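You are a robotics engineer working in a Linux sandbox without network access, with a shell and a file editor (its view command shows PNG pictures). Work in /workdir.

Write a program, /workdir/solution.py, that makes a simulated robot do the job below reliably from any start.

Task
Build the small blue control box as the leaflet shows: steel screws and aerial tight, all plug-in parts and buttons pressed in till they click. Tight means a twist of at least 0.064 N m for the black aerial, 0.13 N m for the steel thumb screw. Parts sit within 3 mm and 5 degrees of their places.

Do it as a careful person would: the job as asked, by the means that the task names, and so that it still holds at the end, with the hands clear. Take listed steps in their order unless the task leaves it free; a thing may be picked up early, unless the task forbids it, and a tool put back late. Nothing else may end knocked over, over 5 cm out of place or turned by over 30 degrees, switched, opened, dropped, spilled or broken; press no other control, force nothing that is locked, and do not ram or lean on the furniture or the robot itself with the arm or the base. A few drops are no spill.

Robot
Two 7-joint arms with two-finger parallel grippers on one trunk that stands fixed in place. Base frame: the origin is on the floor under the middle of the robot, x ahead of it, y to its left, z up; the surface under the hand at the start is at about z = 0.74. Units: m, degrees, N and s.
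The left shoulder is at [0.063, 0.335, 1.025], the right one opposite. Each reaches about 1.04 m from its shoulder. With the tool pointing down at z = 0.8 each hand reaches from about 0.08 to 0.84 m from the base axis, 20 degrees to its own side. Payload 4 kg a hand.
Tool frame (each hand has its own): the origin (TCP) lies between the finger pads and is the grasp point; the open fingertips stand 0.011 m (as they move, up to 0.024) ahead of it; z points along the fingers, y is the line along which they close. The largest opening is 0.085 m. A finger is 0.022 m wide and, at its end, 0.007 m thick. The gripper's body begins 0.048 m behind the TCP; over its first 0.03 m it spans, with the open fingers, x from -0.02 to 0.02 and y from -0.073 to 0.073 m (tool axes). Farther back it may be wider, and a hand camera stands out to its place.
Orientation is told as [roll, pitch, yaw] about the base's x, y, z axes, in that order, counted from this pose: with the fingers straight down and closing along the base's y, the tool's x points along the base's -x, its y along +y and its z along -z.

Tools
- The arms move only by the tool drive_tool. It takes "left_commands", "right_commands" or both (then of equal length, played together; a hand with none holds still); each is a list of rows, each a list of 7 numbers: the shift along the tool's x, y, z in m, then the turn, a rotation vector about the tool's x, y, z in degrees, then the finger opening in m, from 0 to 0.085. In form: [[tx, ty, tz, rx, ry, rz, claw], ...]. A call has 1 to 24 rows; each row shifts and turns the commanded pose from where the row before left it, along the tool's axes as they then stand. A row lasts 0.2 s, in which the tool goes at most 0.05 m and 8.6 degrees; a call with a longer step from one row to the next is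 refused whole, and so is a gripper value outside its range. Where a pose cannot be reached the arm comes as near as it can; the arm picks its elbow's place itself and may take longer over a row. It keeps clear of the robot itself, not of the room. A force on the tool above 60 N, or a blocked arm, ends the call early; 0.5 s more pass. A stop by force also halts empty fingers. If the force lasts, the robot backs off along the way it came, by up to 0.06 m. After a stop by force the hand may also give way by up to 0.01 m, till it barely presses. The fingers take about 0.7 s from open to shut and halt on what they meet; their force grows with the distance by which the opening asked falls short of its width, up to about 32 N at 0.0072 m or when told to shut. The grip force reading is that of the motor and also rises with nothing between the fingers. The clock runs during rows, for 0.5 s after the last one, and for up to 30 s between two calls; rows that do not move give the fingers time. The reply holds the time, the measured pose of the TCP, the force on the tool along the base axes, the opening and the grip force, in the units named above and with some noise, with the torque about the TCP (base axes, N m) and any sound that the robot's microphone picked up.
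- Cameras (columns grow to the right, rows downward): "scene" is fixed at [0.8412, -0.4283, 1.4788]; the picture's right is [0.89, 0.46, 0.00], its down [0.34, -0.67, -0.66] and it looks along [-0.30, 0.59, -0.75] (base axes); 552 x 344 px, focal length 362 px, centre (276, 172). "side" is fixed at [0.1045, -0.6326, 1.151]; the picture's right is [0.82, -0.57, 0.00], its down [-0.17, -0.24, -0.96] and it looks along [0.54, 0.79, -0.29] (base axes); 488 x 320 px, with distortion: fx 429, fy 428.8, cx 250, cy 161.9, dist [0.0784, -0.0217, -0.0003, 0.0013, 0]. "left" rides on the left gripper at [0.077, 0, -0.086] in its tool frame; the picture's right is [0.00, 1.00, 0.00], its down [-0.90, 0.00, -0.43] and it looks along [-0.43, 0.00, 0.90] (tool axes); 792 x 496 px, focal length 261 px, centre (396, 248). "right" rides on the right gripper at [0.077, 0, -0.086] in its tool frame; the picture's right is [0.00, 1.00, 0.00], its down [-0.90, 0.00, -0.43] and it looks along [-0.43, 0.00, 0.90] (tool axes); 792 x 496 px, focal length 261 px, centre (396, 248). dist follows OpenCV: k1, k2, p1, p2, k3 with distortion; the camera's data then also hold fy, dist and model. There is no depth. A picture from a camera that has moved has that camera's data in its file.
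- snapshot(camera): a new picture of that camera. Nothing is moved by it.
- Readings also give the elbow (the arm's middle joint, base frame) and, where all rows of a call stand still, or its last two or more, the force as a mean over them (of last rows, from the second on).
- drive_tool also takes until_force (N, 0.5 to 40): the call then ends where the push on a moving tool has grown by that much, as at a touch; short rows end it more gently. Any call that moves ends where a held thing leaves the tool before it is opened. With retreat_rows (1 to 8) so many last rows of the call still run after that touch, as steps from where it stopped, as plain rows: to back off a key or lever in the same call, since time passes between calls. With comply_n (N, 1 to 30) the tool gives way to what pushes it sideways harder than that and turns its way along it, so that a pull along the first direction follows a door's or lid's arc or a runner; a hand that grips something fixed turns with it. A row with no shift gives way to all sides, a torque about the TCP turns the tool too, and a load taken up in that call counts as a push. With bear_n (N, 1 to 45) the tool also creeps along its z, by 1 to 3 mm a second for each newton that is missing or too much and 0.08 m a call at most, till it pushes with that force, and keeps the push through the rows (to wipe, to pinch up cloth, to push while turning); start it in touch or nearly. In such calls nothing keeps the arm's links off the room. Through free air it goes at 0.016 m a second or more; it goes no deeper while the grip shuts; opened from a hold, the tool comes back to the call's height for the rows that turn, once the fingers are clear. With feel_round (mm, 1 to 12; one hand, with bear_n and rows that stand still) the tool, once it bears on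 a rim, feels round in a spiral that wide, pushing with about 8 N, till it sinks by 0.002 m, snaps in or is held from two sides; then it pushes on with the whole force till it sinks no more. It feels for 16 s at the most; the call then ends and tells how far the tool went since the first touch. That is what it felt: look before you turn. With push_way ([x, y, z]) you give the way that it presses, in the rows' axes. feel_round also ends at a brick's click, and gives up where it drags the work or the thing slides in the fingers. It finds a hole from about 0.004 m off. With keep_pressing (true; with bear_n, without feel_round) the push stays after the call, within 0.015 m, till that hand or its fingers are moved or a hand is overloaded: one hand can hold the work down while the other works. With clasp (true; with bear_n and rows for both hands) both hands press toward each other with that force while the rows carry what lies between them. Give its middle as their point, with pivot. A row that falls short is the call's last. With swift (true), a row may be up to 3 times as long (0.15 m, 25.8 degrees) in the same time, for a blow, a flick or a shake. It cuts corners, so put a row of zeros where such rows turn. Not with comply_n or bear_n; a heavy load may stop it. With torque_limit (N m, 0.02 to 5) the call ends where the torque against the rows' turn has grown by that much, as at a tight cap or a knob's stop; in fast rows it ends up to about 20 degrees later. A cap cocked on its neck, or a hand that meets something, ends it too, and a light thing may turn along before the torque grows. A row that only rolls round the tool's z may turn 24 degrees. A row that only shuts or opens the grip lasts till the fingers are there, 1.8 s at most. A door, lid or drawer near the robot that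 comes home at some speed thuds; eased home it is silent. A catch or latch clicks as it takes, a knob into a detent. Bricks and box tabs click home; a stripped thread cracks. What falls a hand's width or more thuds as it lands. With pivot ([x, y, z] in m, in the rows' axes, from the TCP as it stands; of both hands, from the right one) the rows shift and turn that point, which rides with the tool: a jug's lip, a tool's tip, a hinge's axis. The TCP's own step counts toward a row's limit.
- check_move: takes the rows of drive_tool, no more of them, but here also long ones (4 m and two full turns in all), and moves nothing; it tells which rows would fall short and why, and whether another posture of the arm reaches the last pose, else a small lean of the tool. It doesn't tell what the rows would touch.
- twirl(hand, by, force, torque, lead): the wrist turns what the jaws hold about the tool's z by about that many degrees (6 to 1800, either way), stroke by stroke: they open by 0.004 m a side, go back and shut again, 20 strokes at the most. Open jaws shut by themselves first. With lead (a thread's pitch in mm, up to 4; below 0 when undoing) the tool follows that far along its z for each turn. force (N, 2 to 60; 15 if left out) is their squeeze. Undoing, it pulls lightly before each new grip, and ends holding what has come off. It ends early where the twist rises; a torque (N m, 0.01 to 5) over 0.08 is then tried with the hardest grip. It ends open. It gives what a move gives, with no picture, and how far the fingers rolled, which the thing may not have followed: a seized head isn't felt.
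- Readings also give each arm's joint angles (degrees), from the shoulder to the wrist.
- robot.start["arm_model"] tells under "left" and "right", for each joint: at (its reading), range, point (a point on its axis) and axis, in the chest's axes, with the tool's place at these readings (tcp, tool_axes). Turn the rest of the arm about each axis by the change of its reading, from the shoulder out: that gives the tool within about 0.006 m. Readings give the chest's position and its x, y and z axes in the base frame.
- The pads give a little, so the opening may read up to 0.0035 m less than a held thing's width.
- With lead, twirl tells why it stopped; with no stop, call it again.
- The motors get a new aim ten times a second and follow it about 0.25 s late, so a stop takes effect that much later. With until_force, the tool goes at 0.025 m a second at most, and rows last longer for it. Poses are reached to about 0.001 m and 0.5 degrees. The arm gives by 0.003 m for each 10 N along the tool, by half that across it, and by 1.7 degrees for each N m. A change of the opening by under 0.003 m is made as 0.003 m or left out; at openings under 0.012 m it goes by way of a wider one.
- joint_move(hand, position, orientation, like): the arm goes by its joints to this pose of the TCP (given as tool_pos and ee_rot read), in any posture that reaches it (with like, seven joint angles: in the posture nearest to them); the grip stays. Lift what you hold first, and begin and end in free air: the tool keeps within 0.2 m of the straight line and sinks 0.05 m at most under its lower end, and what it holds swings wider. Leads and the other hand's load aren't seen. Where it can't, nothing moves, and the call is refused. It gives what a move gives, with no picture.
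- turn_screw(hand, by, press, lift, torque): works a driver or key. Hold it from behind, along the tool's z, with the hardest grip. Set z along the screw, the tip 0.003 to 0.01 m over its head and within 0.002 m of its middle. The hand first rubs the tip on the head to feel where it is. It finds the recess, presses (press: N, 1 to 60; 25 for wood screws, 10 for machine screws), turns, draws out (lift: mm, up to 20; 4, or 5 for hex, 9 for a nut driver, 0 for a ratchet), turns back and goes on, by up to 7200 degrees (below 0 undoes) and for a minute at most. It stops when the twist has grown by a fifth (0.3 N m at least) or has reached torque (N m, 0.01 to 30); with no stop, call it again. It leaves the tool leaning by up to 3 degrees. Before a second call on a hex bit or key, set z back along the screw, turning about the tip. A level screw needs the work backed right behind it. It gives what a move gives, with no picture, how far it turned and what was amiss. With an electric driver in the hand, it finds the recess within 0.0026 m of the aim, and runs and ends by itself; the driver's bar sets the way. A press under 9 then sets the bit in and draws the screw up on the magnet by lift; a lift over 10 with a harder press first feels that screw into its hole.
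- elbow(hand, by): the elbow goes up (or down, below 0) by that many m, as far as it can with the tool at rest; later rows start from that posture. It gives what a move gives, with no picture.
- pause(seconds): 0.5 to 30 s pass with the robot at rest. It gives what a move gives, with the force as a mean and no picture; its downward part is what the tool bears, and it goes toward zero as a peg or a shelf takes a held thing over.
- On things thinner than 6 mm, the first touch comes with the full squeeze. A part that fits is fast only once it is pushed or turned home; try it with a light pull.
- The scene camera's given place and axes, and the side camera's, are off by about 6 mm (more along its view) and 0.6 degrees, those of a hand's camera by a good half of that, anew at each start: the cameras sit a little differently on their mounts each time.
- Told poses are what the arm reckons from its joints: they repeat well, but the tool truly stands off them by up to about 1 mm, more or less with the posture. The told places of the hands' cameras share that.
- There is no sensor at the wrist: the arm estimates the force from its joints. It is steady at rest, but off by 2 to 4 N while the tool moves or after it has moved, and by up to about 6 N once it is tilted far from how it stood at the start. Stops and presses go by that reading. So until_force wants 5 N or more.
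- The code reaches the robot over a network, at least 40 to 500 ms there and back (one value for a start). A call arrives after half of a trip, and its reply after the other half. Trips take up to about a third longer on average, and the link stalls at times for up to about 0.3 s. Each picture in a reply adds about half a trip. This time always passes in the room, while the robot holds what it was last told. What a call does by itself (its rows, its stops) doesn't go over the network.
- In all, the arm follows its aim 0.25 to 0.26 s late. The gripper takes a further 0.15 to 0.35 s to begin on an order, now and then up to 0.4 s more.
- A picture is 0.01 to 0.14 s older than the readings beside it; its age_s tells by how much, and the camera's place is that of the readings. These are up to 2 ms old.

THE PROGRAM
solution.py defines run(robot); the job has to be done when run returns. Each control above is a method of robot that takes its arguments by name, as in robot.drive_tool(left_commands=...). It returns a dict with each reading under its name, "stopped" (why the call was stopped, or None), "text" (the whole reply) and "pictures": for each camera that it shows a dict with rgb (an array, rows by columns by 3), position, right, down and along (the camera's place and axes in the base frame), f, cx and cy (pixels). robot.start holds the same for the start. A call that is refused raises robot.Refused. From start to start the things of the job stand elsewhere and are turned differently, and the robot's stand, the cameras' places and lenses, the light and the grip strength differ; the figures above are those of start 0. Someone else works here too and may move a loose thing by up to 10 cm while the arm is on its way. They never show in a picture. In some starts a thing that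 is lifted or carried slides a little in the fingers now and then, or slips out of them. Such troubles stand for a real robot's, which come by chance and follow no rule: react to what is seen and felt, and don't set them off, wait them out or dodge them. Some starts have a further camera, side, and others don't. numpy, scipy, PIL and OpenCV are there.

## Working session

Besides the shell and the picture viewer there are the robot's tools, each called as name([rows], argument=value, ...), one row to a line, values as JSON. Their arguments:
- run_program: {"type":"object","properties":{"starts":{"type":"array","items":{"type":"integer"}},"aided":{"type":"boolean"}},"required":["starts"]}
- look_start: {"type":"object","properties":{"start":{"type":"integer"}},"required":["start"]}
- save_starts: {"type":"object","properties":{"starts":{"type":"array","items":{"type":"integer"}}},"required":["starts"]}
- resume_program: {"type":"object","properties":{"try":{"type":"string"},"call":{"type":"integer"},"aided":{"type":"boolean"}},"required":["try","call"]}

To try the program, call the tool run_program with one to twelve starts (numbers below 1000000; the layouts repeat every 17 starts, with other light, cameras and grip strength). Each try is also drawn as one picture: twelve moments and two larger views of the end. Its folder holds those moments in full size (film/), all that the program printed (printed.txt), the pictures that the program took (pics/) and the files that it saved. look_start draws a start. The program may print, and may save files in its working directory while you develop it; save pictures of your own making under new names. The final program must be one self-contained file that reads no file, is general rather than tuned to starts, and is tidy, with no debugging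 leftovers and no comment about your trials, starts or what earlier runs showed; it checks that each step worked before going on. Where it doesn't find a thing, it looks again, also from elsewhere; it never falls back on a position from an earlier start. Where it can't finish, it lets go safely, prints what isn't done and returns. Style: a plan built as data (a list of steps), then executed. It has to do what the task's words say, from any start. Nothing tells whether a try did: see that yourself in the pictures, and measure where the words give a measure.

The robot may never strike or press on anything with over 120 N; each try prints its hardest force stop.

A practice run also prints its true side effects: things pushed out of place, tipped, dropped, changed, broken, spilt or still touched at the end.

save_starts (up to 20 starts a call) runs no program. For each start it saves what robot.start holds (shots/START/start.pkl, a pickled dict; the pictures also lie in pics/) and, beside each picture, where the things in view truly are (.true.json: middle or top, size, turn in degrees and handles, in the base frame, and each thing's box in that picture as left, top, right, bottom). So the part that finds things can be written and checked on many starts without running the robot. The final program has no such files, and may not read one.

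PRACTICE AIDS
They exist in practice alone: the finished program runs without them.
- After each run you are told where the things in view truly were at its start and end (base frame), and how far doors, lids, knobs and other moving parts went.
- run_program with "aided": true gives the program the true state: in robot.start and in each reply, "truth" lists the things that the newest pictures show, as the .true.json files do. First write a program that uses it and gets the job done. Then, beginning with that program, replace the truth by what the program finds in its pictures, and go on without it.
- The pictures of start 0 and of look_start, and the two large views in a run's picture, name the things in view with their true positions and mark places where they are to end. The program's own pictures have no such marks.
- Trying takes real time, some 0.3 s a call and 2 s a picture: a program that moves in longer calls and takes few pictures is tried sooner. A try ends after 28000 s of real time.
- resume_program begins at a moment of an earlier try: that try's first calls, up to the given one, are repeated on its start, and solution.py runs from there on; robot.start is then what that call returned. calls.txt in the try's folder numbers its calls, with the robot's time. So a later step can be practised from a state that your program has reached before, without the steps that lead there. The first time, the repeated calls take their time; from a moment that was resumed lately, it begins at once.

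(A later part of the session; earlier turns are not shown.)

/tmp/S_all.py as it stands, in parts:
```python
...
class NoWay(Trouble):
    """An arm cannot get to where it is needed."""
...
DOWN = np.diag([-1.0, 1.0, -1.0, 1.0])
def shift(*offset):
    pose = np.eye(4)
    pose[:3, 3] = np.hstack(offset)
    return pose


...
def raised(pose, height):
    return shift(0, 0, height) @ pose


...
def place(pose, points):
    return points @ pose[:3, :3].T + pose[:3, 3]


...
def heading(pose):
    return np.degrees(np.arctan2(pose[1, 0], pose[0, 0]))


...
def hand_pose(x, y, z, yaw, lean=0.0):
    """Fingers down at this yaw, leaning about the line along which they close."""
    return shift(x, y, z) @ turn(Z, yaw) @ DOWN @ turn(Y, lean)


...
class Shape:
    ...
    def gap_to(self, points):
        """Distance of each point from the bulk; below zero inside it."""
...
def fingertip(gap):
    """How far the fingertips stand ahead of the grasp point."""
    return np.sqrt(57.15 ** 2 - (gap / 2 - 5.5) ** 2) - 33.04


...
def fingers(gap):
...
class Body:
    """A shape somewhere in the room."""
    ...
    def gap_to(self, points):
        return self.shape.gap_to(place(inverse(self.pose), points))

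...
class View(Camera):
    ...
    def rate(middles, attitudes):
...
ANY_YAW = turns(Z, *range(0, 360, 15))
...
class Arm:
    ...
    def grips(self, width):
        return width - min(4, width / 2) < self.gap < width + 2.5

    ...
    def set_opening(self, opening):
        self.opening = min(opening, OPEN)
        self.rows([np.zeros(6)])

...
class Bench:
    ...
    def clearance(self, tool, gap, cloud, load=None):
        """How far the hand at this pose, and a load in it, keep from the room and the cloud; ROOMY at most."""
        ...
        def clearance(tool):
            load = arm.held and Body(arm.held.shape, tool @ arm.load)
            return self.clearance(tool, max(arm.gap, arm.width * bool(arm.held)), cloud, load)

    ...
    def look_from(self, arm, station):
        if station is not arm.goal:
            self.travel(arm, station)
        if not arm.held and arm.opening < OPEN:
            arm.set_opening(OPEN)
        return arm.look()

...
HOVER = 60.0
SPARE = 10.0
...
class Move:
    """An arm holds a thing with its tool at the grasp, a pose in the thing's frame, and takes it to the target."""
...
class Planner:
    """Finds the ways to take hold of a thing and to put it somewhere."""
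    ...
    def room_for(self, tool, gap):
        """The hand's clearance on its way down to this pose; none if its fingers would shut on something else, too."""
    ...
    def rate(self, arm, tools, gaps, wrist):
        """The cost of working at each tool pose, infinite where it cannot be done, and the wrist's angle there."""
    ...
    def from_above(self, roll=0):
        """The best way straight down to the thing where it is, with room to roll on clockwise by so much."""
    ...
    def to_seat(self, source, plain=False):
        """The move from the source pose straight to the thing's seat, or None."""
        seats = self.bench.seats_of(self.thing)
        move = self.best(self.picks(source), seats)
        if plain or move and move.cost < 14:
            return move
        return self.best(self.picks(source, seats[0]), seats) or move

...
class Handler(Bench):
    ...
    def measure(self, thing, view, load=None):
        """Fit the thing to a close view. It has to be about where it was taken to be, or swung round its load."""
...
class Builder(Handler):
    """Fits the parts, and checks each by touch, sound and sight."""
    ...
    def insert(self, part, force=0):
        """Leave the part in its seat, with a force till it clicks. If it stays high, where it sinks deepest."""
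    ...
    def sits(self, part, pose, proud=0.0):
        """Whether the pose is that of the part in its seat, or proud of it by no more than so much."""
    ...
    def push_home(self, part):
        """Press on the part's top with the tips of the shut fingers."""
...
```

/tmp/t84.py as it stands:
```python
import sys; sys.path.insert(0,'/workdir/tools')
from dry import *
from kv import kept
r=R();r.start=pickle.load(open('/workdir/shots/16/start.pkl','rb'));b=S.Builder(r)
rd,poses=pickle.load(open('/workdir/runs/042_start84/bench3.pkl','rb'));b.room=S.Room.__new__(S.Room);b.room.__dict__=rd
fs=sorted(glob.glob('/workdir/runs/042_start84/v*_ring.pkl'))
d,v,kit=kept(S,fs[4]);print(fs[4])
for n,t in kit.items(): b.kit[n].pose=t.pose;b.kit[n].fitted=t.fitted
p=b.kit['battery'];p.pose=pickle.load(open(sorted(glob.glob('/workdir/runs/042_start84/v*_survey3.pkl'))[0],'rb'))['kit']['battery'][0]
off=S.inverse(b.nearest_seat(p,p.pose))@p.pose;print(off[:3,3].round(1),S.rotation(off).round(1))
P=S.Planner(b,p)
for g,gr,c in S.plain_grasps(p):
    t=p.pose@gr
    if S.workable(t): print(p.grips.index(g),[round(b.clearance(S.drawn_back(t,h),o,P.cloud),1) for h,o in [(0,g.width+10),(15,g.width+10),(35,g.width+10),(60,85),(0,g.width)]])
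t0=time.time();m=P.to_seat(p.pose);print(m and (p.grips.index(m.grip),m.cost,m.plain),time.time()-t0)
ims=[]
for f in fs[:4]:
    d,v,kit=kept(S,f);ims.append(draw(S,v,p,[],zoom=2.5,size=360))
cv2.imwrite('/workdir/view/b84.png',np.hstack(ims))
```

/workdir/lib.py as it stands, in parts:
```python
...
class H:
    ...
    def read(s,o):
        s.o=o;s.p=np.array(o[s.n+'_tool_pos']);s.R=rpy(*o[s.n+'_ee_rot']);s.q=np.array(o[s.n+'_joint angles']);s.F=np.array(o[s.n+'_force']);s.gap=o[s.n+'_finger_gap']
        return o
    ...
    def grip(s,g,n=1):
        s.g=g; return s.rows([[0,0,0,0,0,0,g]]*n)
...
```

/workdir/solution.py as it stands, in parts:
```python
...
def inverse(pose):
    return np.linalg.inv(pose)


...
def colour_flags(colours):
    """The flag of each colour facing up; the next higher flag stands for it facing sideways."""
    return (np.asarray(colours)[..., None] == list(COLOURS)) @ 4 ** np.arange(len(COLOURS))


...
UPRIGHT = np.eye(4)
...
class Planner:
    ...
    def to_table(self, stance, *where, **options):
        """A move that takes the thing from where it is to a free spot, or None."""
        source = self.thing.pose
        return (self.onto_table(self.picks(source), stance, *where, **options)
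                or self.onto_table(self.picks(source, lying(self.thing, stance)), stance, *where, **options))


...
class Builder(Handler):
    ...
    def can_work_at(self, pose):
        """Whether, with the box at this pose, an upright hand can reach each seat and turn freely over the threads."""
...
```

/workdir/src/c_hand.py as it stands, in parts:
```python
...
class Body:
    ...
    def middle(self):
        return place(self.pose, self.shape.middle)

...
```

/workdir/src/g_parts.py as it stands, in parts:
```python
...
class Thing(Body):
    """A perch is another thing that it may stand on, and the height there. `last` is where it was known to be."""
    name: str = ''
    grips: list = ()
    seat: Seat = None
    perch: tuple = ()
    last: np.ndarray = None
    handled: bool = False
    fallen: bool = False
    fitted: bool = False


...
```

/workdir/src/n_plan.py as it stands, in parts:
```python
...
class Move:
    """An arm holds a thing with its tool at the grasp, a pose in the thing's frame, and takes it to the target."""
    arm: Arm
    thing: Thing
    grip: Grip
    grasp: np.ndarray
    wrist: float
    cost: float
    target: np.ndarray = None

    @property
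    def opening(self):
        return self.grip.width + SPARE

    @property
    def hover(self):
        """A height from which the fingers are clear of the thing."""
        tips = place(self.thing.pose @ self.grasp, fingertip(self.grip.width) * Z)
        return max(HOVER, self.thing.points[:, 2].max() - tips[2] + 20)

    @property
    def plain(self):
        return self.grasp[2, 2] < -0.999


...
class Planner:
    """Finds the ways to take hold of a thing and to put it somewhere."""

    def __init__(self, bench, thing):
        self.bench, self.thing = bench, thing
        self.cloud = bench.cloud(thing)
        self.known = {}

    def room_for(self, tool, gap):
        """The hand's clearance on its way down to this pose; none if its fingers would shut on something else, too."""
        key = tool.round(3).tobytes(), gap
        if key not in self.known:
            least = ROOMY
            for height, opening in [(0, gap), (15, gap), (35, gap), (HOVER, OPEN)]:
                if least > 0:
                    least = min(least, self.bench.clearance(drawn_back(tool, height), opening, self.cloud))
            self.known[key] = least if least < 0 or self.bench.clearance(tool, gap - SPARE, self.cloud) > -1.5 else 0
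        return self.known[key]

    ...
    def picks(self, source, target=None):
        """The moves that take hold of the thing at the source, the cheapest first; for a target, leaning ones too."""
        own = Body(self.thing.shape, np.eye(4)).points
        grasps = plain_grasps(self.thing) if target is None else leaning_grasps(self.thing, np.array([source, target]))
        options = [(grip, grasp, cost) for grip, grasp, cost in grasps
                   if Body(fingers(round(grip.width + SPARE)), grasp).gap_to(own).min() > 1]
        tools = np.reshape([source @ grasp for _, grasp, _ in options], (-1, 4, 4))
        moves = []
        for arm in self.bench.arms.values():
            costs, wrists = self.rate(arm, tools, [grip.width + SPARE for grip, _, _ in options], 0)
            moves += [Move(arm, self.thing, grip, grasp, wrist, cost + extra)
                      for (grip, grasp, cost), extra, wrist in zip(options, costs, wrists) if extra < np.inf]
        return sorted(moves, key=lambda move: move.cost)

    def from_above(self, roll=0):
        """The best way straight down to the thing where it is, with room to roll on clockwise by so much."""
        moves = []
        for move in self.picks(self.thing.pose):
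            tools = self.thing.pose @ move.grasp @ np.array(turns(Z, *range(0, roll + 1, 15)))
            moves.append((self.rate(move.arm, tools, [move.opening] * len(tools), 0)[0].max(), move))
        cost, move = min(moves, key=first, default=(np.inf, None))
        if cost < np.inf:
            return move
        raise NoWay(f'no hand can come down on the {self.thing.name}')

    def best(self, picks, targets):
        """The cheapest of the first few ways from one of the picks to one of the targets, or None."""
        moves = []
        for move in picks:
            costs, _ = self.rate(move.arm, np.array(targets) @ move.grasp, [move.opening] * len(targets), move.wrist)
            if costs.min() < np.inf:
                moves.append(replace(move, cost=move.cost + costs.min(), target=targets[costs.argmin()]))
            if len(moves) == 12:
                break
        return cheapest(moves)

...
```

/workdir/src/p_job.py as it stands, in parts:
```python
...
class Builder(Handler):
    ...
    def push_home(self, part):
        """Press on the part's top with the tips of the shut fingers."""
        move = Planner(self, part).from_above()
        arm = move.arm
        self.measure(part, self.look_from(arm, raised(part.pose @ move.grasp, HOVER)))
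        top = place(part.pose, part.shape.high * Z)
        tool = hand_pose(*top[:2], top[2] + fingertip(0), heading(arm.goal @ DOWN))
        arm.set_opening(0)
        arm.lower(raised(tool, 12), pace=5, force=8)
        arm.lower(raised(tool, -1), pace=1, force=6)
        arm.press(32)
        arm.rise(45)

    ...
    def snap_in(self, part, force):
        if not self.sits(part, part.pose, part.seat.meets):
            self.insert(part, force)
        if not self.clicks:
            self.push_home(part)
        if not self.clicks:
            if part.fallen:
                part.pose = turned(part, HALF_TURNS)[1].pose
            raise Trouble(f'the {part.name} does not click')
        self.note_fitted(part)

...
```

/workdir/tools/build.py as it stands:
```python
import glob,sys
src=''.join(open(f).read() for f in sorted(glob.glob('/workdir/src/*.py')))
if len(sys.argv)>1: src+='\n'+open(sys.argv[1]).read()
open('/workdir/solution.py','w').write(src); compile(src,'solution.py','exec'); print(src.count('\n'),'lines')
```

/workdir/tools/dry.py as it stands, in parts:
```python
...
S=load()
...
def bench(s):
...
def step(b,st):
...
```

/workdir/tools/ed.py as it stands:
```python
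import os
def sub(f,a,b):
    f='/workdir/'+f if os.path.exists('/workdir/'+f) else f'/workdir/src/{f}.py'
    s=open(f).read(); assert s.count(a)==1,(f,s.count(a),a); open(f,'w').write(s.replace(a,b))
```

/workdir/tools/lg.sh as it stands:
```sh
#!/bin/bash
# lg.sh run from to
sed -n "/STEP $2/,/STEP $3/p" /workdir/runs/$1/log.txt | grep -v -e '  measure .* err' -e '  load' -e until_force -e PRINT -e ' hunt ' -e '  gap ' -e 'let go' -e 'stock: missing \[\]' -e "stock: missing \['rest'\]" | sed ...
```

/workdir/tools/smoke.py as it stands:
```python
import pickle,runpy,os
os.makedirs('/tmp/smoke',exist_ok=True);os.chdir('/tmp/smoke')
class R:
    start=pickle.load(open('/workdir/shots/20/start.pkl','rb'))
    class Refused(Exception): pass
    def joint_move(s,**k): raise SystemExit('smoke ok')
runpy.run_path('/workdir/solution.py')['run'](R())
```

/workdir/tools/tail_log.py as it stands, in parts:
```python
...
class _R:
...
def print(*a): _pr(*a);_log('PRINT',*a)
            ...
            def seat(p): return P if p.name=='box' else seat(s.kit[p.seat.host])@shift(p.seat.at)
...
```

View /workdir/view/b84.png

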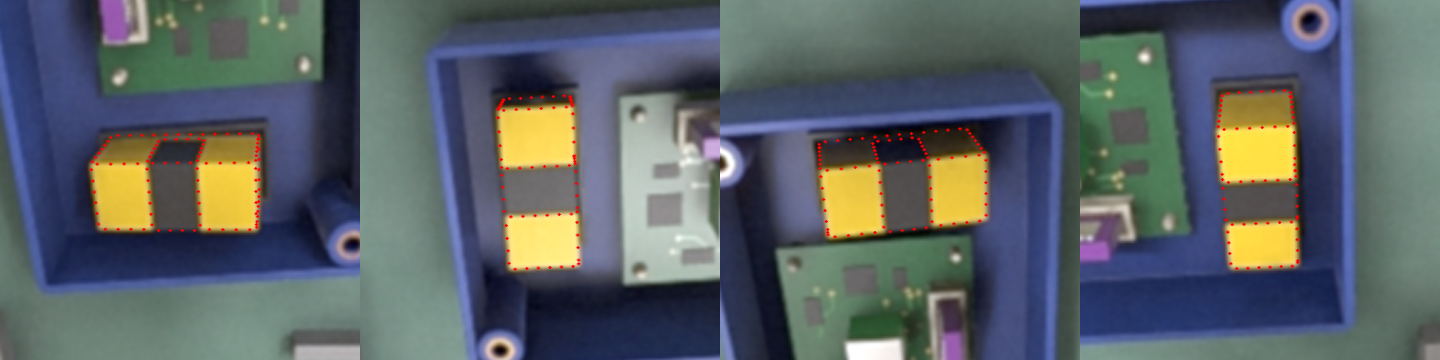

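```bash
cd /workdir; cp -r src /tmp/src_before_84; cat > /tmp/e1.py <<'E'
import sys; sys.path.insert(0,'/workdir/tools')
from ed import sub
sub('n_plan','''    grasp: np.ndarray
    wrist: float
    cost: float
    target: np.ndarray = None

    @property
    def opening(self):
        return self.grip.width + SPARE
''','''    grasp: np.ndarray
    opening: float
    wrist: float
    cost: float
    target: np.ndarray = None
''')
sub('n_plan','''    """Finds the ways to take hold of a thing and to put it somewhere."""
''','''    """Finds the ways to take hold of a thing and to put it somewhere; after failures, also with less play in the fingers."""
''')
sub('n_plan','''        self.known = {}
''','''        self.spare = SPARE / 2 if bench.failures > 2 and bench.failures % 4 else SPARE
        self.known = {}
''')
sub('n_plan','self.bench.clearance(tool, gap - SPARE, self.cloud)','self.bench.clearance(tool, gap - self.spare, self.cloud)')
sub('n_plan','''                   if Body(fingers(round(grip.width + SPARE)), grasp).gap_to(own).min() > 1]''','''                   if Body(fingers(round(grip.width + self.spare)), grasp).gap_to(own).min() > 1]''')
sub('n_plan','''[grip.width + SPARE for grip, _, _ in options], 0)
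            moves += [Move(arm, self.thing, grip, grasp, wrist, cost + extra)''','''[grip.width + self.spare for grip, _, _ in options], 0)
            moves += [Move(arm, self.thing, grip, grasp, grip.width + self.spare, wrist, cost + extra)''')
sub('n_plan','''    def from_above(self, roll=0):
''','''    def from_above(self, roll):
''')
sub('n_plan','''    def best(self, picks, targets):
''','''    def onto_top(self):
        """The arm and the tool pose that best bring the tips of the shut fingers onto the thing's top."""
        top = place(self.thing.pose, self.thing.shape.high * Z)
        tools = shift(top + fingertip(0) * Z) @ ANY_YAW @ DOWN
        cost, arm, tool = min([(cost, arm, tool) for arm in self.bench.arms.values() for cost, tool in
                               zip(self.rate(arm, tools, [self.spare] * len(tools), 0)[0], tools)], key=first)
        if cost < np.inf:
            return arm, tool
        raise NoWay(f'no hand can press on the {self.thing.name}')

    def best(self, picks, targets):
''')
sub('p_job','''        move = Planner(self, part).from_above()
        arm = move.arm
        self.measure(part, self.look_from(arm, raised(part.pose @ move.grasp, HOVER)))
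        top = place(part.pose, part.shape.high * Z)
        tool = hand_pose(*top[:2], top[2] + fingertip(0), heading(arm.goal @ DOWN))
        arm.set_opening(0)
''','''        arm, tool = Planner(self, part).onto_top()
        before = part.middle
        self.measure(part, self.look_from(arm, raised(tool, HOVER - 20)))
        tool = shift(part.middle - before) @ tool
        arm.set_opening(0)
''')
sub('p_job','''        if not self.sits(part, part.pose, part.seat.meets):
            self.insert(part, force)
        if not self.clicks:
            self.push_home(part)
        if not self.clicks:
            if part.fallen:
''','''        stuck, part.stuck = part.stuck, False
        if not self.sits(part, part.pose, 0 if stuck else part.seat.meets):
            self.insert(part, force)
        if not self.clicks:
            self.push_home(part)
        if not self.clicks:
            part.stuck = True
            if part.fallen:
''')
sub('g_parts','''    fallen: bool = False
''','''    fallen: bool = False
    stuck: bool = False
''')
E
python3 /tmp/e1.py; grep -n "SPARE" src/*.py; python3 tools/build.py tools/tail_log.py; cat tools/dev.py | head -20
cat >> /tmp/t84.py <<'E'
for f in (0,3):
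    b.failures=f;P=S.Planner(b,p);t0=time.time();m=P.to_seat(p.pose);print(f,m and (p.grips.index(m.grip),m.cost,m.plain,m.opening),time.time()-t0)
    a,t=P.onto_top();print(a.side,t[:3,3].round(1),S.heading(t@S.DOWN),P.room_for(t,P.spare))
E
python3 /tmp/t84.py | tail -4
cat > /tmp/t_top.py <<'E'
import sys; sys.path.insert(0,'/workdir/tools')
from dry import *
for s in map(int,sys.argv[1:]):
    b=bench(s);out=[]
    for st in S.PLAN:
        step(b,st);p=b.kit[st[1]]
        if st[0] is S.Builder.snap_in:
            P=S.Planner(b,p)
            try: a,t=P.onto_top();out.append(f'{p.name[:3]}:{a.side[0]}{P.room_for(t,P.spare):.0f}')
            except S.NoWay: out.append(p.name+' NOWAY')
    print(s,*out,'FAIL' if 'FAIL' in ' '.join(b.log) else '',flush=True)
E
(python3 /tmp/t_top.py 13 17 19 20 21 22 23 24 > /tmp/o1 &  python3 /tmp/t_top.py 25 26 27 28 29 31 32 33 > /tmp/o2; wait); cat /tmp/o1 /tmp/o2
```

```text
src/n_plan.py:6:SPARE = 10.0
src/n_plan.py:67:                    if bites[k] > 2.4 and all(off_table(tool, grip.width + SPARE) for tool in ends @ grasp):
src/n_plan.py:83:        self.spare = SPARE / 2 if bench.failures > 2 and bench.failures % 4 else SPARE
src/p_job.py:51:            arm.set_opening(max(arm.gap, width) + SPARE)
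1988 lines
import sys,pickle,glob,os,time,json
def load(*parts):
    src=''.join(open(f).read() for f in sorted(glob.glob('/workdir/src/*.py')) if not parts or os.path.basename(f)[0] in parts)
    import types; m=types.ModuleType('S'); sys.modules['S']=m; open('/tmp/S_all.py','w').write(src); exec(compile(src,'/tmp/S_all.py','exec'),m.__dict__); return m
import numpy as np
np.set_printoptions(suppress=True,precision=2,linewidth=200)
NAMES={'blue control box':'box','circuit board':'board','blue box lid':'lid','orange relay':'relay','radio card':'card','battery pack':'battery','steel thumb screw':'screw','marker tile':'tile','green run button':'green','white home button':'white','black grip button':'black','red stop mushroom':'mushroom','black aerial':'aerial','board rest':'rest','small parts holder':'holder'}
def true_pose(S,x):
    n=NAMES[x['name']];c=np.array(x['centre'])*1e3;T=S.shift(c[0],c[1],x['foot_top_z'][0]*1e3)@S.turn(S.Z,x['yaw'])
    if n=='holder': T[2,3]=740
    return n,T
0 None 4.007774591445923
left [610.7 123.4 801.9] 165.0 10.519831295508586
3 (0, np.float64(29.667554173639015), np.False_, np.float64(55.0)) 5.149273872375488
left [610.7 123.4 801.9] 135.0 10.642145877011016
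13 rel:l12 car:l11 bat:r14 til:l9 gre:l8 whi:l8 bla:l8 mus:l16 
17 rel:l12 car:l11 bat:l9 til:l9 gre:l8 whi:l8 bla:l8 mus:l16 
19 rel:l13 car:l12 bat:l9 til:l10 gre:l8 whi:l8 bla:l8 mus:l16 
20 rel:r12 car:r11 bat:l9 til:r9 gre:l8 whi:r8 bla:r8 mus:l16 
21 rel:l14 car:l13 bat:r12 til:l10 gre:l8 whi:l8 bla:l8 mus:l16 
22 rel:r12 car:r11 bat:l9 til:r9 gre:l8 whi:r8 bla:r8 mus:l16 
23 rel:l12 car:r11 bat:l9 til:l10 gre:l8 whi:l8 bla:l8 mus:r16 
24 rel:l14 car:l13 bat:l10 til:l10 gre:l8 whi:l8 bla:l8 mus:l16 
25 rel:l14 car:l13 bat:l9 til:l10 gre:l8 whi:l8 bla:l8 mus:l16 
26 rel:l12 car:l11 bat:l10 til:l9 gre:l8 whi:l8 bla:l8 mus:l16 
27 rel:l12 car:l11 bat:l11 til:l10 gre:l8 whi:l8 bla:l8 mus:l16 
28 rel:l12 car:l12 bat:r13 til:l10 gre:l8 whi:l8 bla:l8 mus:l16 
29 rel:l14 car:l11 bat:l14 til:l10 gre:l8 whi:l8 bla:l8 mus:l16 
31 rel:l14 car:l12 bat:l12 til:l10 gre:l8 whi:l8 bla:l8 mus:l16 
32 rel:l13 car:l13 bat:l10 til:l10 gre:l8 whi:l8 bla:l8 mus:l16 
33 rel:l12 car:l11 bat:l9 til:l8 gre:l8 whi:l8 bla:l8 mus:l16 
```

```bash
cd /workdir; python3 - <<'E'
import sys; sys.path.insert(0,'/workdir/tools')
from ed import sub
sub('p_job','raised(tool, HOVER - 20)))','raised(tool, HOVER)))')
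E
python3 tools/build.py; python3 - <<'E'
import ast,re,collections
s=open('/workdir/solution.py').read();t=ast.parse(s)
defs=set()
for n in ast.walk(t):
    if isinstance(n,(ast.FunctionDef,ast.ClassDef)): defs.add(n.name)
    if isinstance(n,ast.Name) and isinstance(n.ctx,ast.Store): defs.add(n.id)
    if isinstance(n,ast.Attribute) and isinstance(n.ctx,ast.Store): defs.add(n.attr)
    if isinstance(n,ast.alias): defs.add(n.asname or n.name)
    if isinstance(n,ast.arg): defs.add(n.arg)
use=collections.Counter()
for n in ast.walk(t):
    if isinstance(n,ast.Name) and isinstance(n.ctx,ast.Load): use[n.id]+=1
    if isinstance(n,ast.Attribute) and isinstance(n.ctx,ast.Load): use[n.attr]+=1
print('unused',[d for d in defs if not use[d]])
for f in ast.walk(t):
    if isinstance(f,ast.FunctionDef):
        st={n.id for n in ast.walk(f) if isinstance(n,ast.Name) and isinstance(n.ctx,ast.Store)}|{a.arg for a in f.args.args}
        ld={n.id for n in ast.walk(f) if isinstance(n,ast.Name) and isinstance(n.ctx,ast.Load)}
        if st-ld-{'_','self'}: print(f.name,st-ld-{'_','self'})
print(max(map(len,s.splitlines())),[i+1 for i,l in enumerate(s.splitlines()) if len(l)>125],len(s.splitlines()))
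print([l for l in s.splitlines() if '#' in l and '-----' not in l])
print(re.findall(r'\n\n\n\n+.*',s))
E
cat tools/build.py; cat tools/sum.sh
```

```text
1883 lines
unused ['_', 'run']
130 [529, 1153, 1384, 1776] 1883
['# Once the mat is brought to its own colour: hue; saturation and value facing up; the same facing sideways.', '# Edges of one open finger in the tool frame, each from end to end with the finger on its right.', '    # The screws look alike. The second is sought first, so that a first one in its hole is not taken for its twin.', '    # The steps of the plan.']
['\n\n\n\nclass Arm:']
import glob,sys
src=''.join(open(f).read() for f in sorted(glob.glob('/workdir/src/*.py')))
if len(sys.argv)>1: src+='\n'+open(sys.argv[1]).read()
open('/workdir/solution.py','w').write(src); compile(src,'solution.py','exec'); print(src.count('\n'),'lines')
#!/bin/bash
for d in /workdir/runs/$1_start*; do echo "== ${d##*start} snaps $(grep -c 'heard.*\(snap\|click\)' $d/log.txt) $(grep -o 'FINAL.*' $d/log.txt) $(grep -o 'END.*' $d/log.txt) pushes $(grep -c 'push home' $d/log.txt) tries $(grep -c ' tried ' $d/log.txt) refused $(grep -c REFUSED $d/log.txt) grip $(grep -o 'force [0-9]*' $d/log.txt | sed -n 2p)"
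awk '/STEP/{if(s)print s; s=""; n=0; name=$4$5} /twirl .*120/{n++} /twirl/ && !/ 120,/{match($0,/torque.: [0-9.]*/);t=substr($0,RSTART+9,RLENGTH-9);match($0,/rolled: [0-9]*/);r=substr($0,RSTART+8,RLENGTH-8); s=(s?s:"   "name) " " (n?n"x ":"") t"/"r (/rose/?"!":(/stopped/?"?":"")); n=0} /TROUBLE/&&s{s=s" [T]"} END{if(s)print s}' $d/log.txt | tr '\n' ';'; echo; done
```

```bash
cd /workdir; sed -n '529p;1153p;1384p;1776p' solution.py; head -5 src/l_arm.py | cat -A | head -5; tail -3 src/k_kin.py | cat -A | cut -c1-40; grep -n -B3 -A2 '^OPEN' solution.py | head -20; grep -n -B3 'finding things' solution.py
```

```text
                expected[max(v - radius, 0):v + radius + 1, max(u - radius, 0):u + radius + 1] |= flag or colour_flags('grey')
        missing = [Body(thing.shape, thing.last) for thing in self.kit.values() if thing.pose is None and thing.last is not None]
                x, _, z = (tips[:, None] - np.unique(place(inverse(hand), faces).round(1) * [1, 0, 1], axis=0)).transpose(2, 0, 1)
            move = Planner(self, box).to_table(UPRIGHT, 14, box.middle[:2], lambda pose: self.can_work_at(shift(8 * X) @ pose))
$
$
class Arm:$
    """One arm with its hand and camera. It keeps track of the pose it was sent to and of what it holds."""$
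$
        margin = np.array([5, 5, 5, 14, 
        return q, solved & np.all((q > s
$
278-REST = Shape(4, Brick(-25, 0, 0, 12, 8, 70, 'grey'), Brick(25, 0, 0, 12, 8, 70, 'grey'),
279-             Brick(0, 0, 0, 3.5, 42, 12, 'grey'))
280-
281:OPEN = 85.0
282-WRIST = Shape(14, Drum(0, 0, -350, -130, 47, 'any'), Drum(0, 0, -130, -76, 40, 'any'),
283-              Brick(65, 0, -115, -72, 70, 50, 'any'), Brick(10, 0, -200, -115, 140, 90, 'any'))
536-    return (np.asarray(colours)[..., None] == list(COLOURS)) @ 4 ** np.arange(len(COLOURS))
537-
538-
539:# ---------------------------------------------------------------- finding things
```

```bash
cd /workdir; python3 - <<'E'
import sys,re; sys.path.insert(0,'/workdir/tools')
from ed import sub
sub('d_view','''                expected[max(v - radius, 0):v + radius + 1, max(u - radius, 0):u + radius + 1] |= flag or colour_flags('grey')
''','''                patch = np.s_[max(v - radius, 0):v + radius + 1, max(u - radius, 0):u + radius + 1]
                expected[patch] |= flag or colour_flags('grey')
''')
sub('m_bench','''        missing = [Body(thing.shape, thing.last) for thing in self.kit.values() if thing.pose is None and thing.last is not None]
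''','''        missing = [Body(thing.shape, thing.last) for thing in self.kit.values()
                   if thing.pose is None and thing.last is not None]
''')
sub('n_plan','''                x, _, z = (tips[:, None] - np.unique(place(inverse(hand), faces).round(1) * [1, 0, 1], axis=0)).transpose(2, 0, 1)
''','''                touched = np.unique(place(inverse(hand), faces).round(1) * [1, 0, 1], axis=0)
                x, _, z = (tips[:, None] - touched).transpose(2, 0, 1)
''')
sub('p_job','''            move = Planner(self, box).to_table(UPRIGHT, 14, box.middle[:2], lambda pose: self.can_work_at(shift(8 * X) @ pose))
''','''            move = Planner(self, box).to_table(UPRIGHT, 14, box.middle[:2],
                                               suits=lambda pose: self.can_work_at(shift(8 * X) @ pose))
''')
s=open('src/k_kin.py').read();open('src/k_kin.py','w').write(s.rstrip('\n')+'\n')
s=open('src/c_hand.py').read();print(repr(s[:30]),repr(s[-30:]))
E
python3 tools/build.py; python3 - <<'E'
import re
s=open('/workdir/solution.py').read()
print(re.findall(r'\n\n\n\n+.*',s),[ (i+1,len(l)) for i,l in enumerate(s.splitlines()) if len(l)>122])
print(re.findall(r'[^\n]\n\n(?:def|class|@)[^\n]*',s), re.findall(r'[^\n]\n\n# -----[^\n]*',s))
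E
cat tools/tail_log.py > /tmp/tail_push.py; cat >> /tmp/tail_push.py <<'E'
import os
if os.getcwd().endswith('start94'):
    _ts0=Builder.try_seat
    Builder.try_seat=lambda s,p,w,n,f:_ts0(s,p,w,n,0)
E
python3 tools/build.py /tmp/tail_push.py; python3 tools/smoke.py 2>&1 | tail -2
```

```text
'OPEN = 85.0\nWRIST = Shape(14, ' 'lace(back, eye), skin=-1.0)\n\n\n'
1886 lines
[] [(190, 123), (724, 123), (899, 123), (1221, 125), (1405, 125), (1622, 123)]
['s\n\ndef spread(low, high, pitch):', 't\n\ndef turns(axis, *angles):', 's\n\nclass Chain:', 'g\n\nclass Builder(Handler):'] ['}\n\n# ---------------------------------------------------------------- arms']
1995 lines
    f=getattr(s.r,k)
AttributeError: 'R' object has no attribute 'drive_tool'
```

```bash
cd /workdir; head -3 src/k_kin.py | cat -A | cut -c1-60; sed -i '1s/^/\n/' src/k_kin.py; python3 tools/build.py /tmp/tail_push.py; grep -n -B4 -- '-- arms' solution.py | cut -c1-80
```

```text
$
# ----------------------------------------------------------
$
1996 lines
915-        kit[name] = Thing(SCREW, grips=grips, seat=Seat('lid', (x, y, 0), 10
916-    return {name: replace(thing, name=name) for name, thing in kit.items()}
917-
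918-
919:# ---------------------------------------------------------------- arms
```

run_program(starts=[84,94,95,96], aided=true)

```text
start 84: the program ran to its end; ended at 1927 s after 764 calls; force stops 0; side effects: none; picture: runs/043_start84/film.png
truly, at the start (base frame, m): blue control box middle [0.604, 0.07, 0.762], turned -86.0 degrees; circuit board middle [0.469, 0.081, 0.75], turned -116.0 degrees; blue box lid middle [0.685, -0.21, 0.756], turned -85.0 degrees; orange relay middle [0.466, 0.26, 0.753], turned 137.0 degrees; radio card middle [0.686, 0.291, 0.759], turned -84.0 degrees; battery pack middle [0.565, 0.288, 0.754], turned 106.0 degrees; steel thumb screw middle [0.788, 0.308, 0.752], turned 47.0 degrees; steel thumb screw middle [0.669, -0.053, 0.752], turned -168.0 degrees; marker tile middle [0.473, -0.004, 0.747], turned -67.0 degrees; green run button middle [0.723, 0.115, 0.747], turned -110.0 degrees; white home button middle [0.52, -0.091, 0.747], turned -60.0 degrees; black grip button middle [0.581, -0.162, 0.747], turned 22.0 degrees; red stop mushroom middle [0.513, -0.221, 0.754], turned 167.0 degrees; black aerial middle [0.737, 0.212, 0.791], turned -84.0 degrees; board rest middle [0.53, 0.225, 0.746], turned -90.0 degrees; small parts holder middle [0.709, 0.265, 0.751], turned -84.0 degrees
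truly, at the end (base frame, m): blue control box middle [0.599, 0.073, 0.762], turned -92.0 degrees; circuit board middle [0.595, 0.058, 0.762], turned -92.0 degrees; blue box lid middle [0.599, 0.073, 0.794], turned -92.0 degrees; orange relay middle [0.587, 0.033, 0.77], turned 88.0 degrees; battery pack middle [0.607, 0.125, 0.76], turned 88.0 degrees; steel thumb screw middle [0.557, 0.143, 0.79], turned 29.0 degrees; steel thumb screw middle [0.641, 0.003, 0.79], turned 114.0 degrees; marker tile middle [0.614, 0.036, 0.796], turned -91.0 degrees; green run button middle [0.572, 0.106, 0.8], turned -111.0 degrees; white home button middle [0.571, 0.062, 0.8], turned -47.0 degrees; black grip button middle [0.57, 0.018, 0.8], turned 36.0 degrees; red stop mushroom middle [0.617, 0.077, 0.816], turned -164.0 degrees; black aerial middle [0.637, 0.132, 0.829], turned -99.0 degrees; marker plate middle [0.495, -0.502, 0.774], turned -90.0 degrees; gripper motor middle [0.525, -0.42, 0.764], turned -82.0 degrees; brass pinion middle [0.525, -0.345, 0.75], turned -90.0 degrees
second screw: the fingers did not close on the second screw
second screw: the left arm has no clear way

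start 94: the program ran to its end; ended at 2086 s after 879 calls; force stops 0; side effects: none; picture: runs/043_start94/film.png
truly, at the start (base frame, m): blue control box middle [0.567, 0.075, 0.762], turned -174.0 degrees; circuit board middle [0.729, 0.008, 0.75], turned 14.0 degrees; blue box lid middle [0.675, -0.161, 0.756], turned -101.0 degrees; orange relay middle [0.464, 0.181, 0.753], turned -16.0 degrees; radio card middle [0.692, 0.243, 0.759], turned -87.0 degrees; battery pack middle [0.607, 0.341, 0.754], turned 3.0 degrees; steel thumb screw middle [0.683, 0.096, 0.752], turned 27.0 degrees; steel thumb screw middle [0.642, 0.191, 0.752], turned -90.0 degrees; marker tile middle [0.417, 0.053, 0.747], turned 134.0 degrees; green run button middle [0.731, 0.108, 0.747], turned -128.0 degrees; white home button middle [0.488, -0.096, 0.747], turned -161.0 degrees; black grip button middle [0.506, -0.169, 0.747], turned 37.0 degrees; red stop mushroom middle [0.562, -0.149, 0.754], turned -5.0 degrees; black aerial middle [0.739, 0.163, 0.791], turned -87.0 degrees; board rest middle [0.53, 0.225, 0.746], turned -90.0 degrees; brass pinion middle [0.525, -0.345, 0.75], turned -90.0 degrees
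truly, at the end (base frame, m): blue control box middle [0.563, 0.088, 0.762], turned 179.0 degrees; circuit board middle [0.547, 0.093, 0.762], turned 179.0 degrees; blue box lid middle [0.563, 0.088, 0.794], turned 179.0 degrees; orange relay middle [0.522, 0.101, 0.77], turned -1.0 degrees; radio card middle [0.55, 0.068, 0.769], turned -180.0 degrees; battery pack middle [0.615, 0.082, 0.76], turned 0.0 degrees; steel thumb screw middle [0.632, 0.131, 0.79], turned -3.0 degrees; steel thumb screw middle [0.493, 0.045, 0.79], turned -87.0 degrees; marker tile middle [0.526, 0.073, 0.796], turned 179.0 degrees; green run button middle [0.595, 0.115, 0.8], turned -127.0 degrees; white home button middle [0.551, 0.116, 0.8], turned -147.0 degrees; black grip button middle [0.507, 0.117, 0.8], turned 66.0 degrees; red stop mushroom middle [0.567, 0.07, 0.816], turned 8.0 degrees; black aerial middle [0.622, 0.051, 0.829], turned -94.0 degrees; marker plate middle [0.495, -0.502, 0.774], turned -90.0 degrees; gripper motor middle [0.525, -0.42, 0.764], turned -82.0 degrees
lid: the lid is not where it was

start 95: the program ran to its end; ended at 1744 s after 673 calls; force stops 0; side effects: none; picture: runs/043_start95/film.png
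truly, at the start (base frame, m): blue control box middle [0.579, 0.074, 0.762], turned -177.0 degrees; circuit board middle [0.408, 0.246, 0.761], turned 159.0 degrees; blue box lid middle [0.614, -0.228, 0.756], turned -159.0 degrees; orange relay middle [0.425, 0.336, 0.753], turned 122.0 degrees; radio card middle [0.703, 0.291, 0.759], turned -117.0 degrees; battery pack middle [0.712, 0.095, 0.754], turned 6.0 degrees; steel thumb screw middle [0.554, 0.219, 0.752], turned 99.0 degrees; steel thumb screw middle [0.676, 0.38, 0.752], turned -88.0 degrees; marker tile middle [0.356, -0.051, 0.747], turned -25.0 degrees; green run button middle [0.337, -0.098, 0.747], turned -80.0 degrees; white home button middle [0.455, 0.063, 0.747], turned -62.0 degrees; black grip button middle [0.452, 0.115, 0.747], turned -62.0 degrees; red stop mushroom middle [0.626, -0.099, 0.754], turned 53.0 degrees; black aerial middle [0.702, 0.198, 0.791], turned -117.0 degrees; board rest middle [0.441, 0.217, 0.746], turned -76.0 degrees; small parts holder middle [0.708, 0.257, 0.751], turned -117.0 degrees
truly, at the end (base frame, m): blue control box middle [0.577, 0.078, 0.762], turned 178.0 degrees; circuit board middle [0.561, 0.083, 0.762], turned 177.0 degrees; blue box lid middle [0.577, 0.078, 0.794], turned 178.0 degrees; orange relay middle [0.536, 0.092, 0.77], turned 178.0 degrees; radio card middle [0.564, 0.058, 0.769], turned 178.0 degrees; battery pack middle [0.629, 0.07, 0.76], turned -3.0 degrees; steel thumb screw middle [0.648, 0.12, 0.79], turned 72.0 degrees; steel thumb screw middle [0.506, 0.037, 0.79], turned -167.0 degrees; marker tile middle [0.539, 0.064, 0.796], turned 178.0 degrees; green run button middle [0.61, 0.105, 0.8], turned -53.0 degrees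; white home button middle [0.566, 0.107, 0.8], turned -64.0 degrees; black grip button middle [0.522, 0.109, 0.8], turned -64.0 degrees; red stop mushroom middle [0.58, 0.06, 0.816], turned 66.0 degrees; black aerial middle [0.635, 0.04, 0.829], turned -133.0 degrees; board rest middle [0.441, 0.217, 0.746], turned -76.0 degrees; gripper motor middle [0.525, -0.42, 0.764], turned -82.0 degrees
lid: the lid slipped out of the fingers

start 96: the program ran to its end; ended at 1923 s after 787 calls; force stops 0; side effects: none; picture: runs/043_start96/film.png
truly, at the start (base frame, m): blue control box middle [0.571, 0.07, 0.762], turned 40.0 degrees; circuit board middle [0.547, 0.23, 0.762], turned -82.0 degrees; blue box lid middle [0.66, -0.162, 0.756], turned -74.0 degrees; orange relay middle [0.358, 0.101, 0.753], turned -134.0 degrees; radio card middle [0.705, 0.268, 0.759], turned -89.0 degrees; battery pack middle [0.866, 0.296, 0.754], turned -95.0 degrees; steel thumb screw middle [0.581, 0.347, 0.752], turned 88.0 degrees; steel thumb screw middle [0.703, 0.079, 0.752], turned 53.0 degrees; marker tile middle [0.472, -0.104, 0.747], turned 81.0 degrees; green run button middle [0.416, -0.118, 0.747], turned -59.0 degrees; white home button middle [0.43, 0.065, 0.747], turned 170.0 degrees; black grip button middle [0.716, -0.009, 0.747], turned 142.0 degrees; red stop mushroom middle [0.382, 0.033, 0.754], turned 88.0 degrees; black aerial middle [0.748, 0.186, 0.791], turned -89.0 degrees; board rest middle [0.547, 0.23, 0.746], turned -82.0 degrees; brass pinion middle [0.525, -0.345, 0.75], turned -90.0 degrees
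truly, at the end (base frame, m): blue control box middle [0.561, 0.083, 0.762], turned 45.0 degrees; circuit board middle [0.575, 0.092, 0.762], turned 45.0 degrees; blue box lid middle [0.561, 0.083, 0.794], turned 45.0 degrees; orange relay middle [0.598, 0.104, 0.77], turned -135.0 degrees; radio card middle [0.554, 0.107, 0.769], turned -134.0 degrees; battery pack middle [0.52, 0.05, 0.76], turned -135.0 degrees; steel thumb screw middle [0.579, 0.162, 0.79], turned -22.0 degrees; steel thumb screw middle [0.543, 0.003, 0.79], turned 7.0 degrees; marker tile middle [0.576, 0.12, 0.796], turned 45.0 degrees; green run button middle [0.558, 0.041, 0.8], turned -59.0 degrees; white home button middle [0.589, 0.072, 0.8], turned 170.0 degrees; black grip button middle [0.62, 0.103, 0.8], turned 142.0 degrees; red stop mushroom middle [0.545, 0.093, 0.816], turned 102.0 degrees; black aerial middle [0.493, 0.066, 0.829], turned -99.0 degrees; marker plate middle [0.495, -0.502, 0.774], turned -90.0 degrees; gripper motor middle [0.525, -0.42, 0.764], turned -82.0 degrees
battery: the battery slipped out of the fingers
battery: the battery slipped out of the fingers
```

```bash
cd /workdir; tools/sum.sh 043; sed -n '/STEP relay/,/STEP lid/p' runs/043_start94/log.txt | grep -v -e '  load' -e until_force -e ' gap ' | cut -c1-150 | head -50; grep -h -A6 'push home' runs/043_start94/log.txt | grep bear_n | cut -c1-170
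```

```text
== 84 snaps 8 FINAL off: [] END real 1796 cpu 190 pushes 0 tries 13 refused 0 grip force 39
   firstscrew 19x 0.145/11! 0.19/1!;   secondscrew 18x 0.145/11! 0.19/2!;   aerial 9x 0.085/2! 0.11/2!;
== 94 snaps 8 FINAL off: [] END real 1962 cpu 185 pushes 8 tries 31 refused 0 grip force 29
   firstscrew 19x 0.145/12! 0.19/30;   secondscrew 18x 0.145/27! 0.19/7!;   aerial 9x 0.085/2! 0.11/2!;
== 95 snaps 8 FINAL off: [] END real 1572 cpu 122 pushes 0 tries 13 refused 0 grip force 38
   firstscrew 19x 0.145/11! 0.19/1!;   secondscrew 18x 0.145/11! 0.19/2!;   aerial 9x 0.085/2! 0.11/2!;
== 96 snaps 8 FINAL off: [] END real 1774 cpu 201 pushes 0 tries 13 refused 0 grip force 41
   firstscrew 18x 0.145/11! 0.19/2!;   secondscrew 18x 0.145/12! 0.19/2!;   aerial 9x 0.085/2! 0.11/2!;
[66 128] STEP relay
[66 128]  take relay left w 22.0 lean 0 at (464 181 753) cost 3.7
[70 142]   measure relay 0.89 err(-0.9 0.2 0.0 0.2) tilt 0
[80 156]   measure board 0.67 err(-0.6 -0.2 0.0 -0.1) tilt 0
[84 160]   measure board 0.57 err(-0.5 -0.2 0.0 -0.0) tilt 0
[87 167]   tried (0.0 0.0) height 1.0 clicked False
[90 169]   measure board 0.58 err(0.0 -0.1 0.0 0.0) tilt 0
[92 174]   tried (0.0 0.0) height 0.9 clicked False
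[95 176]   measure board 0.57 err(-0.7 -0.1 0.0 0.1) tilt 0
[98 183]   tried (1.3 0.0) height 3.6 clicked False
[98 183]   let go, height 1.6
[100 186]   push home
[104 192]   measure relay 0.84 err(-0.4 -0.0 1.0 -0.6) tilt 0
[109 203] STEP card
[109 203]  take card left w 32 lean 0 at (692 243 760) cost 5.2
[113 208]   measure card 0.66 err(-0.4 0.1 0.0 0.1) tilt 0
[123 225]   measure board 0.76 err(-0.8 -0.4 0.0 0.4) tilt 0
[127 229]   measure board 0.66 err(-0.8 0.1 0.0 0.5) tilt 0
[130 236]   tried (0.0 0.0) height 4.1 clicked False
[133 238]   measure board 0.43 err(-0.8 6.3 0.0 -0.1) tilt 10
[136 245]   tried (0.0 0.0) height 3.5 clicked False
[139 248]   measure board 0.43 err(-0.9 6.0 0.0 -0.0) tilt 9
[142 254]   tried (1.3 0.0) height 3.7 clicked False
[142 254]   let go, height -1.3
[144 257]   push home
[148 264]   measure card 0.69 err(-0.1 -0.2 1.0 -0.8) tilt 0
[153 275] STEP battery
[153 275]  take battery left w 50.0 lean 0 at (607 340 754) cost 7.5
[157 281]   measure battery 0.88 err(-0.5 -0.4 0.0 -0.3) tilt 0
[167 295]   measure box 0.58 err(-0.8 -0.3 0.0 0.3) tilt 0
[171 300]   measure box 0.60 err(-0.9 0.0 0.0 0.2) tilt 0
[174 306]   tried (0.0 0.0) height 6.2 clicked False
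[177 308]   measure box 0.58 err(-0.7 -0.2 0.0 0.3) tilt 0
[180 315]   tried (0.0 0.0) height 6.3 clicked False
[183 317]   measure box 0.60 err(-0.5 -0.2 0.0 0.1) tilt 0
[186 323]   tried (1.3 0.0) height 7.1 clicked False
[189 325]   measure box 0.57 err(-0.5 -0.2 0.0 0.2) tilt 0
[192 332]   tried (-1.3 0.0) height 6.2 clicked False
[192 332]   let go, height 0.7
[194 335]   push home
[198 339]   measure battery 0.76 err(-1.1 -0.2 -1.5 -0.4) tilt 1
[203 350] STEP lid
[108 202]     drive_tool {'bear_n': 32} z 806.5 gap 0.0 F (-8.8 2.7 32.3) | heard: snap
[152 274]     drive_tool {'bear_n': 32} z 806.0 gap 0.0 F (-8.5 0.8 31.3) | heard: snap
[202 349]     drive_tool {'bear_n': 32} z 797.4 gap 0.0 F (-8.5 1.2 31.2) | heard: snap
[609 1553]     drive_tool {'bear_n': 32} z 826.4 gap 0.0 F (-5.9 1.9 31.8) | heard: snap
[651 1623]     drive_tool {'bear_n': 32} z 830.6 gap 0.0 F (-7.8 1.5 31.6) | heard: snap
[699 1697]     drive_tool {'bear_n': 32} z 830.5 gap 0.0 F (-8.1 1.4 31.7) | heard: snap
[744 1776]     drive_tool {'bear_n': 32} z 830.3 gap 0.0 F (-6.8 1.8 32.4) | heard: snap
[789 1850]     drive_tool {'bear_n': 32} z 853.5 gap 0.0 F (-8.3 2.9 31.8) | heard: snap
```

```bash
cd /workdir; tools/lg.sh 043_start84 'second screw' tile 170 | head -40; tools/lg.sh 043_start96 battery lid 150 | head -50
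```

```text
304 STEP second screw
304 take second screw left w 18 lean 10 at (789 309 752) cost 4.4
314 !take the fingers did not close on the second screw score 0.49
355 stock: missing [second screw]
368 near (788 309 752) 0.40 ((838 259 749), tilt 90, err(-0.3 0.1 3.0 0.0) tilt 90)
368 take second screw left w 18 lean 110 at (838 259 749) cost 9.5
379 put at (451 66 754) tilt 90
379 !travel the left arm has no clear way score 0.53
380 set aside
380 put at (452 57 754) tilt 90
429 stock: missing [second screw]
442 near (440 60 754) 0.34 ((439 61 749), tilt 90, err(-0.8 1.9 4.0 0.0) tilt 90)
442 take second screw right w 18 lean 50 at (439 61 749) cost 28.7
464 tried (0.0 0.0) height 6.2 clicked False
475 twirl {by: 120, torque: 0.045} z 820.4 gap 26.5 F (1.4 -0.7 -0.1) | strokes: 3 / elbow 309
479 twirl {by: 120, torque: 0.045} z 820.5 gap 26.5 F (1.5 0.7 -0.2) | strokes: 2 / elbow 309
483 twirl {by: 120, torque: 0.045} z 820.7 gap 26.5 F (-0.1 0.0 -1.1) | strokes: 2 / elbow 309
487 twirl {by: 120, torque: 0.045} z 820.9 gap 26.5 F (-0.3 0.6 -0.9) | strokes: 2 / elbow 308
491 twirl {by: 120, torque: 0.045} z 820.9 gap 26.5 F (-0.3 -0.4 -0.3) | strokes: 2 / elbow 308
495 twirl {by: 120, torque: 0.045} z 820.7 gap 26.5 F (0.6 1.0 -0.6) | strokes: 2 / elbow 308
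499 twirl {by: 120, torque: 0.045} z 820.7 gap 26.5 F (0.3 -0.3 -0.4) | strokes: 2 / elbow 308
503 twirl {by: 120, torque: 0.045} z 820.2 gap 26.5 F (0.2 0.7 -0.3) | strokes: 2 / elbow 309
507 twirl {by: 120, torque: 0.045} z 820.4 gap 26.5 F (-1.2 -0.4 -1.8) | strokes: 2 / elbow 307
511 twirl {by: 120, torque: 0.045} z 820.4 gap 27.7 F (1.1 -0.7 0.0) | strokes: 2 / elbow 309
515 twirl {by: 120, torque: 0.045} z 820.6 gap 26.5 F (1.8 -1.4 -0.8) | strokes: 2 / elbow 308
519 twirl {by: 120, torque: 0.045} z 819.9 gap 26.5 F (1.5 0.8 0.6) | strokes: 3 / elbow 308
523 twirl {by: 120, torque: 0.045} z 819.7 gap 26.5 F (0.6 -0.6 1.1) | strokes: 2 / elbow 307
527 twirl {by: 120, torque: 0.045} z 819.9 gap 26.5 F (-1.2 -0.5 0.8) | strokes: 2 / elbow 308
531 twirl {by: 120, torque: 0.045} z 820.1 gap 26.5 F (-1.1 0.6 -1.1) | strokes: 2 / elbow 308
535 twirl {by: 120, torque: 0.045} z 820.1 gap 26.5 F (1.6 -0.6 -0.3) | strokes: 2 / elbow 308
539 twirl {by: 120, torque: 0.045} z 820.0 gap 26.5 F (0.4 -0.1 0.4) | strokes: 3 / elbow 306
543 twirl {by: 120, torque: 0.045} z 820.3 gap 26.5 F (1.2 -0.4 0.6) | fingers rolled: 88.0 / strokes: 3 / stopped: the twist at the wrist rose to the torque asked for / 
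547 twirl {by: 50, torque: 0.145} z 820.6 gap 27.7 F (0.5 -1.3 0.3) | fingers rolled: 11.0 / strokes: 2 / stopped: the twist at the wrist rose to the torque asked for / e
551 twirl {by: 30, torque: 0.19} z 820.8 gap 27.7 F (1.1 -0.6 0.8) | fingers rolled: 2.0 / strokes: 2 / stopped: the twist at the wrist rose to the torque asked for / elb
558 confirm 0.51 (0.0 -0.2 -0.7) err(-0.4 1.7 0.0 0.0) tilt 0
558 STEP tile
112 STEP battery
112 take battery left w 22 lean 20 at (867 295 754) cost 15.9
125 drive_tool {} z 837.0 gap 0.0 F (-0.6 -0.4 1.0) | stopped in row 4: the held thing left the tool
126 !take the battery slipped out of the fingers score 0.83
183 near (866 295 754) 0.53 ((853 297 754), tilt 0, err(0.7 -1.4 0.0 -0.4) tilt 0)
183 take battery left w 22.4 lean 20 at (853 297 754) cost 11.1
195 drive_tool {} z 843.9 gap 0.0 F (-0.2 0.4 1.4) | stopped in row 4: the held thing left the tool
196 !take the battery slipped out of the fingers score 0.87
252 near (852 296 754) 0.56 ((830 303 754), tilt 0, err(0.3 -0.5 0.0 0.0) tilt 0)
252 take battery left w 22.4 lean 10 at (830 303 754) cost 8.7
264 put at (452 12 740) tilt 0
286 near (452 12 754) 0.52 ((452 12 754), tilt 0, err(-0.3 -1.1 0.0 0.1) tilt 0)
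286 take battery right w 50.0 lean 0 at (452 12 754) cost 10.6
308 drive_tool {bear_n: 20} z 780.1 gap 49.9 F (-5.4 -4.6 17.6) | heard: snap
308 tried (0.0 0.0) height -0.2 clicked True
310 STEP lid
```

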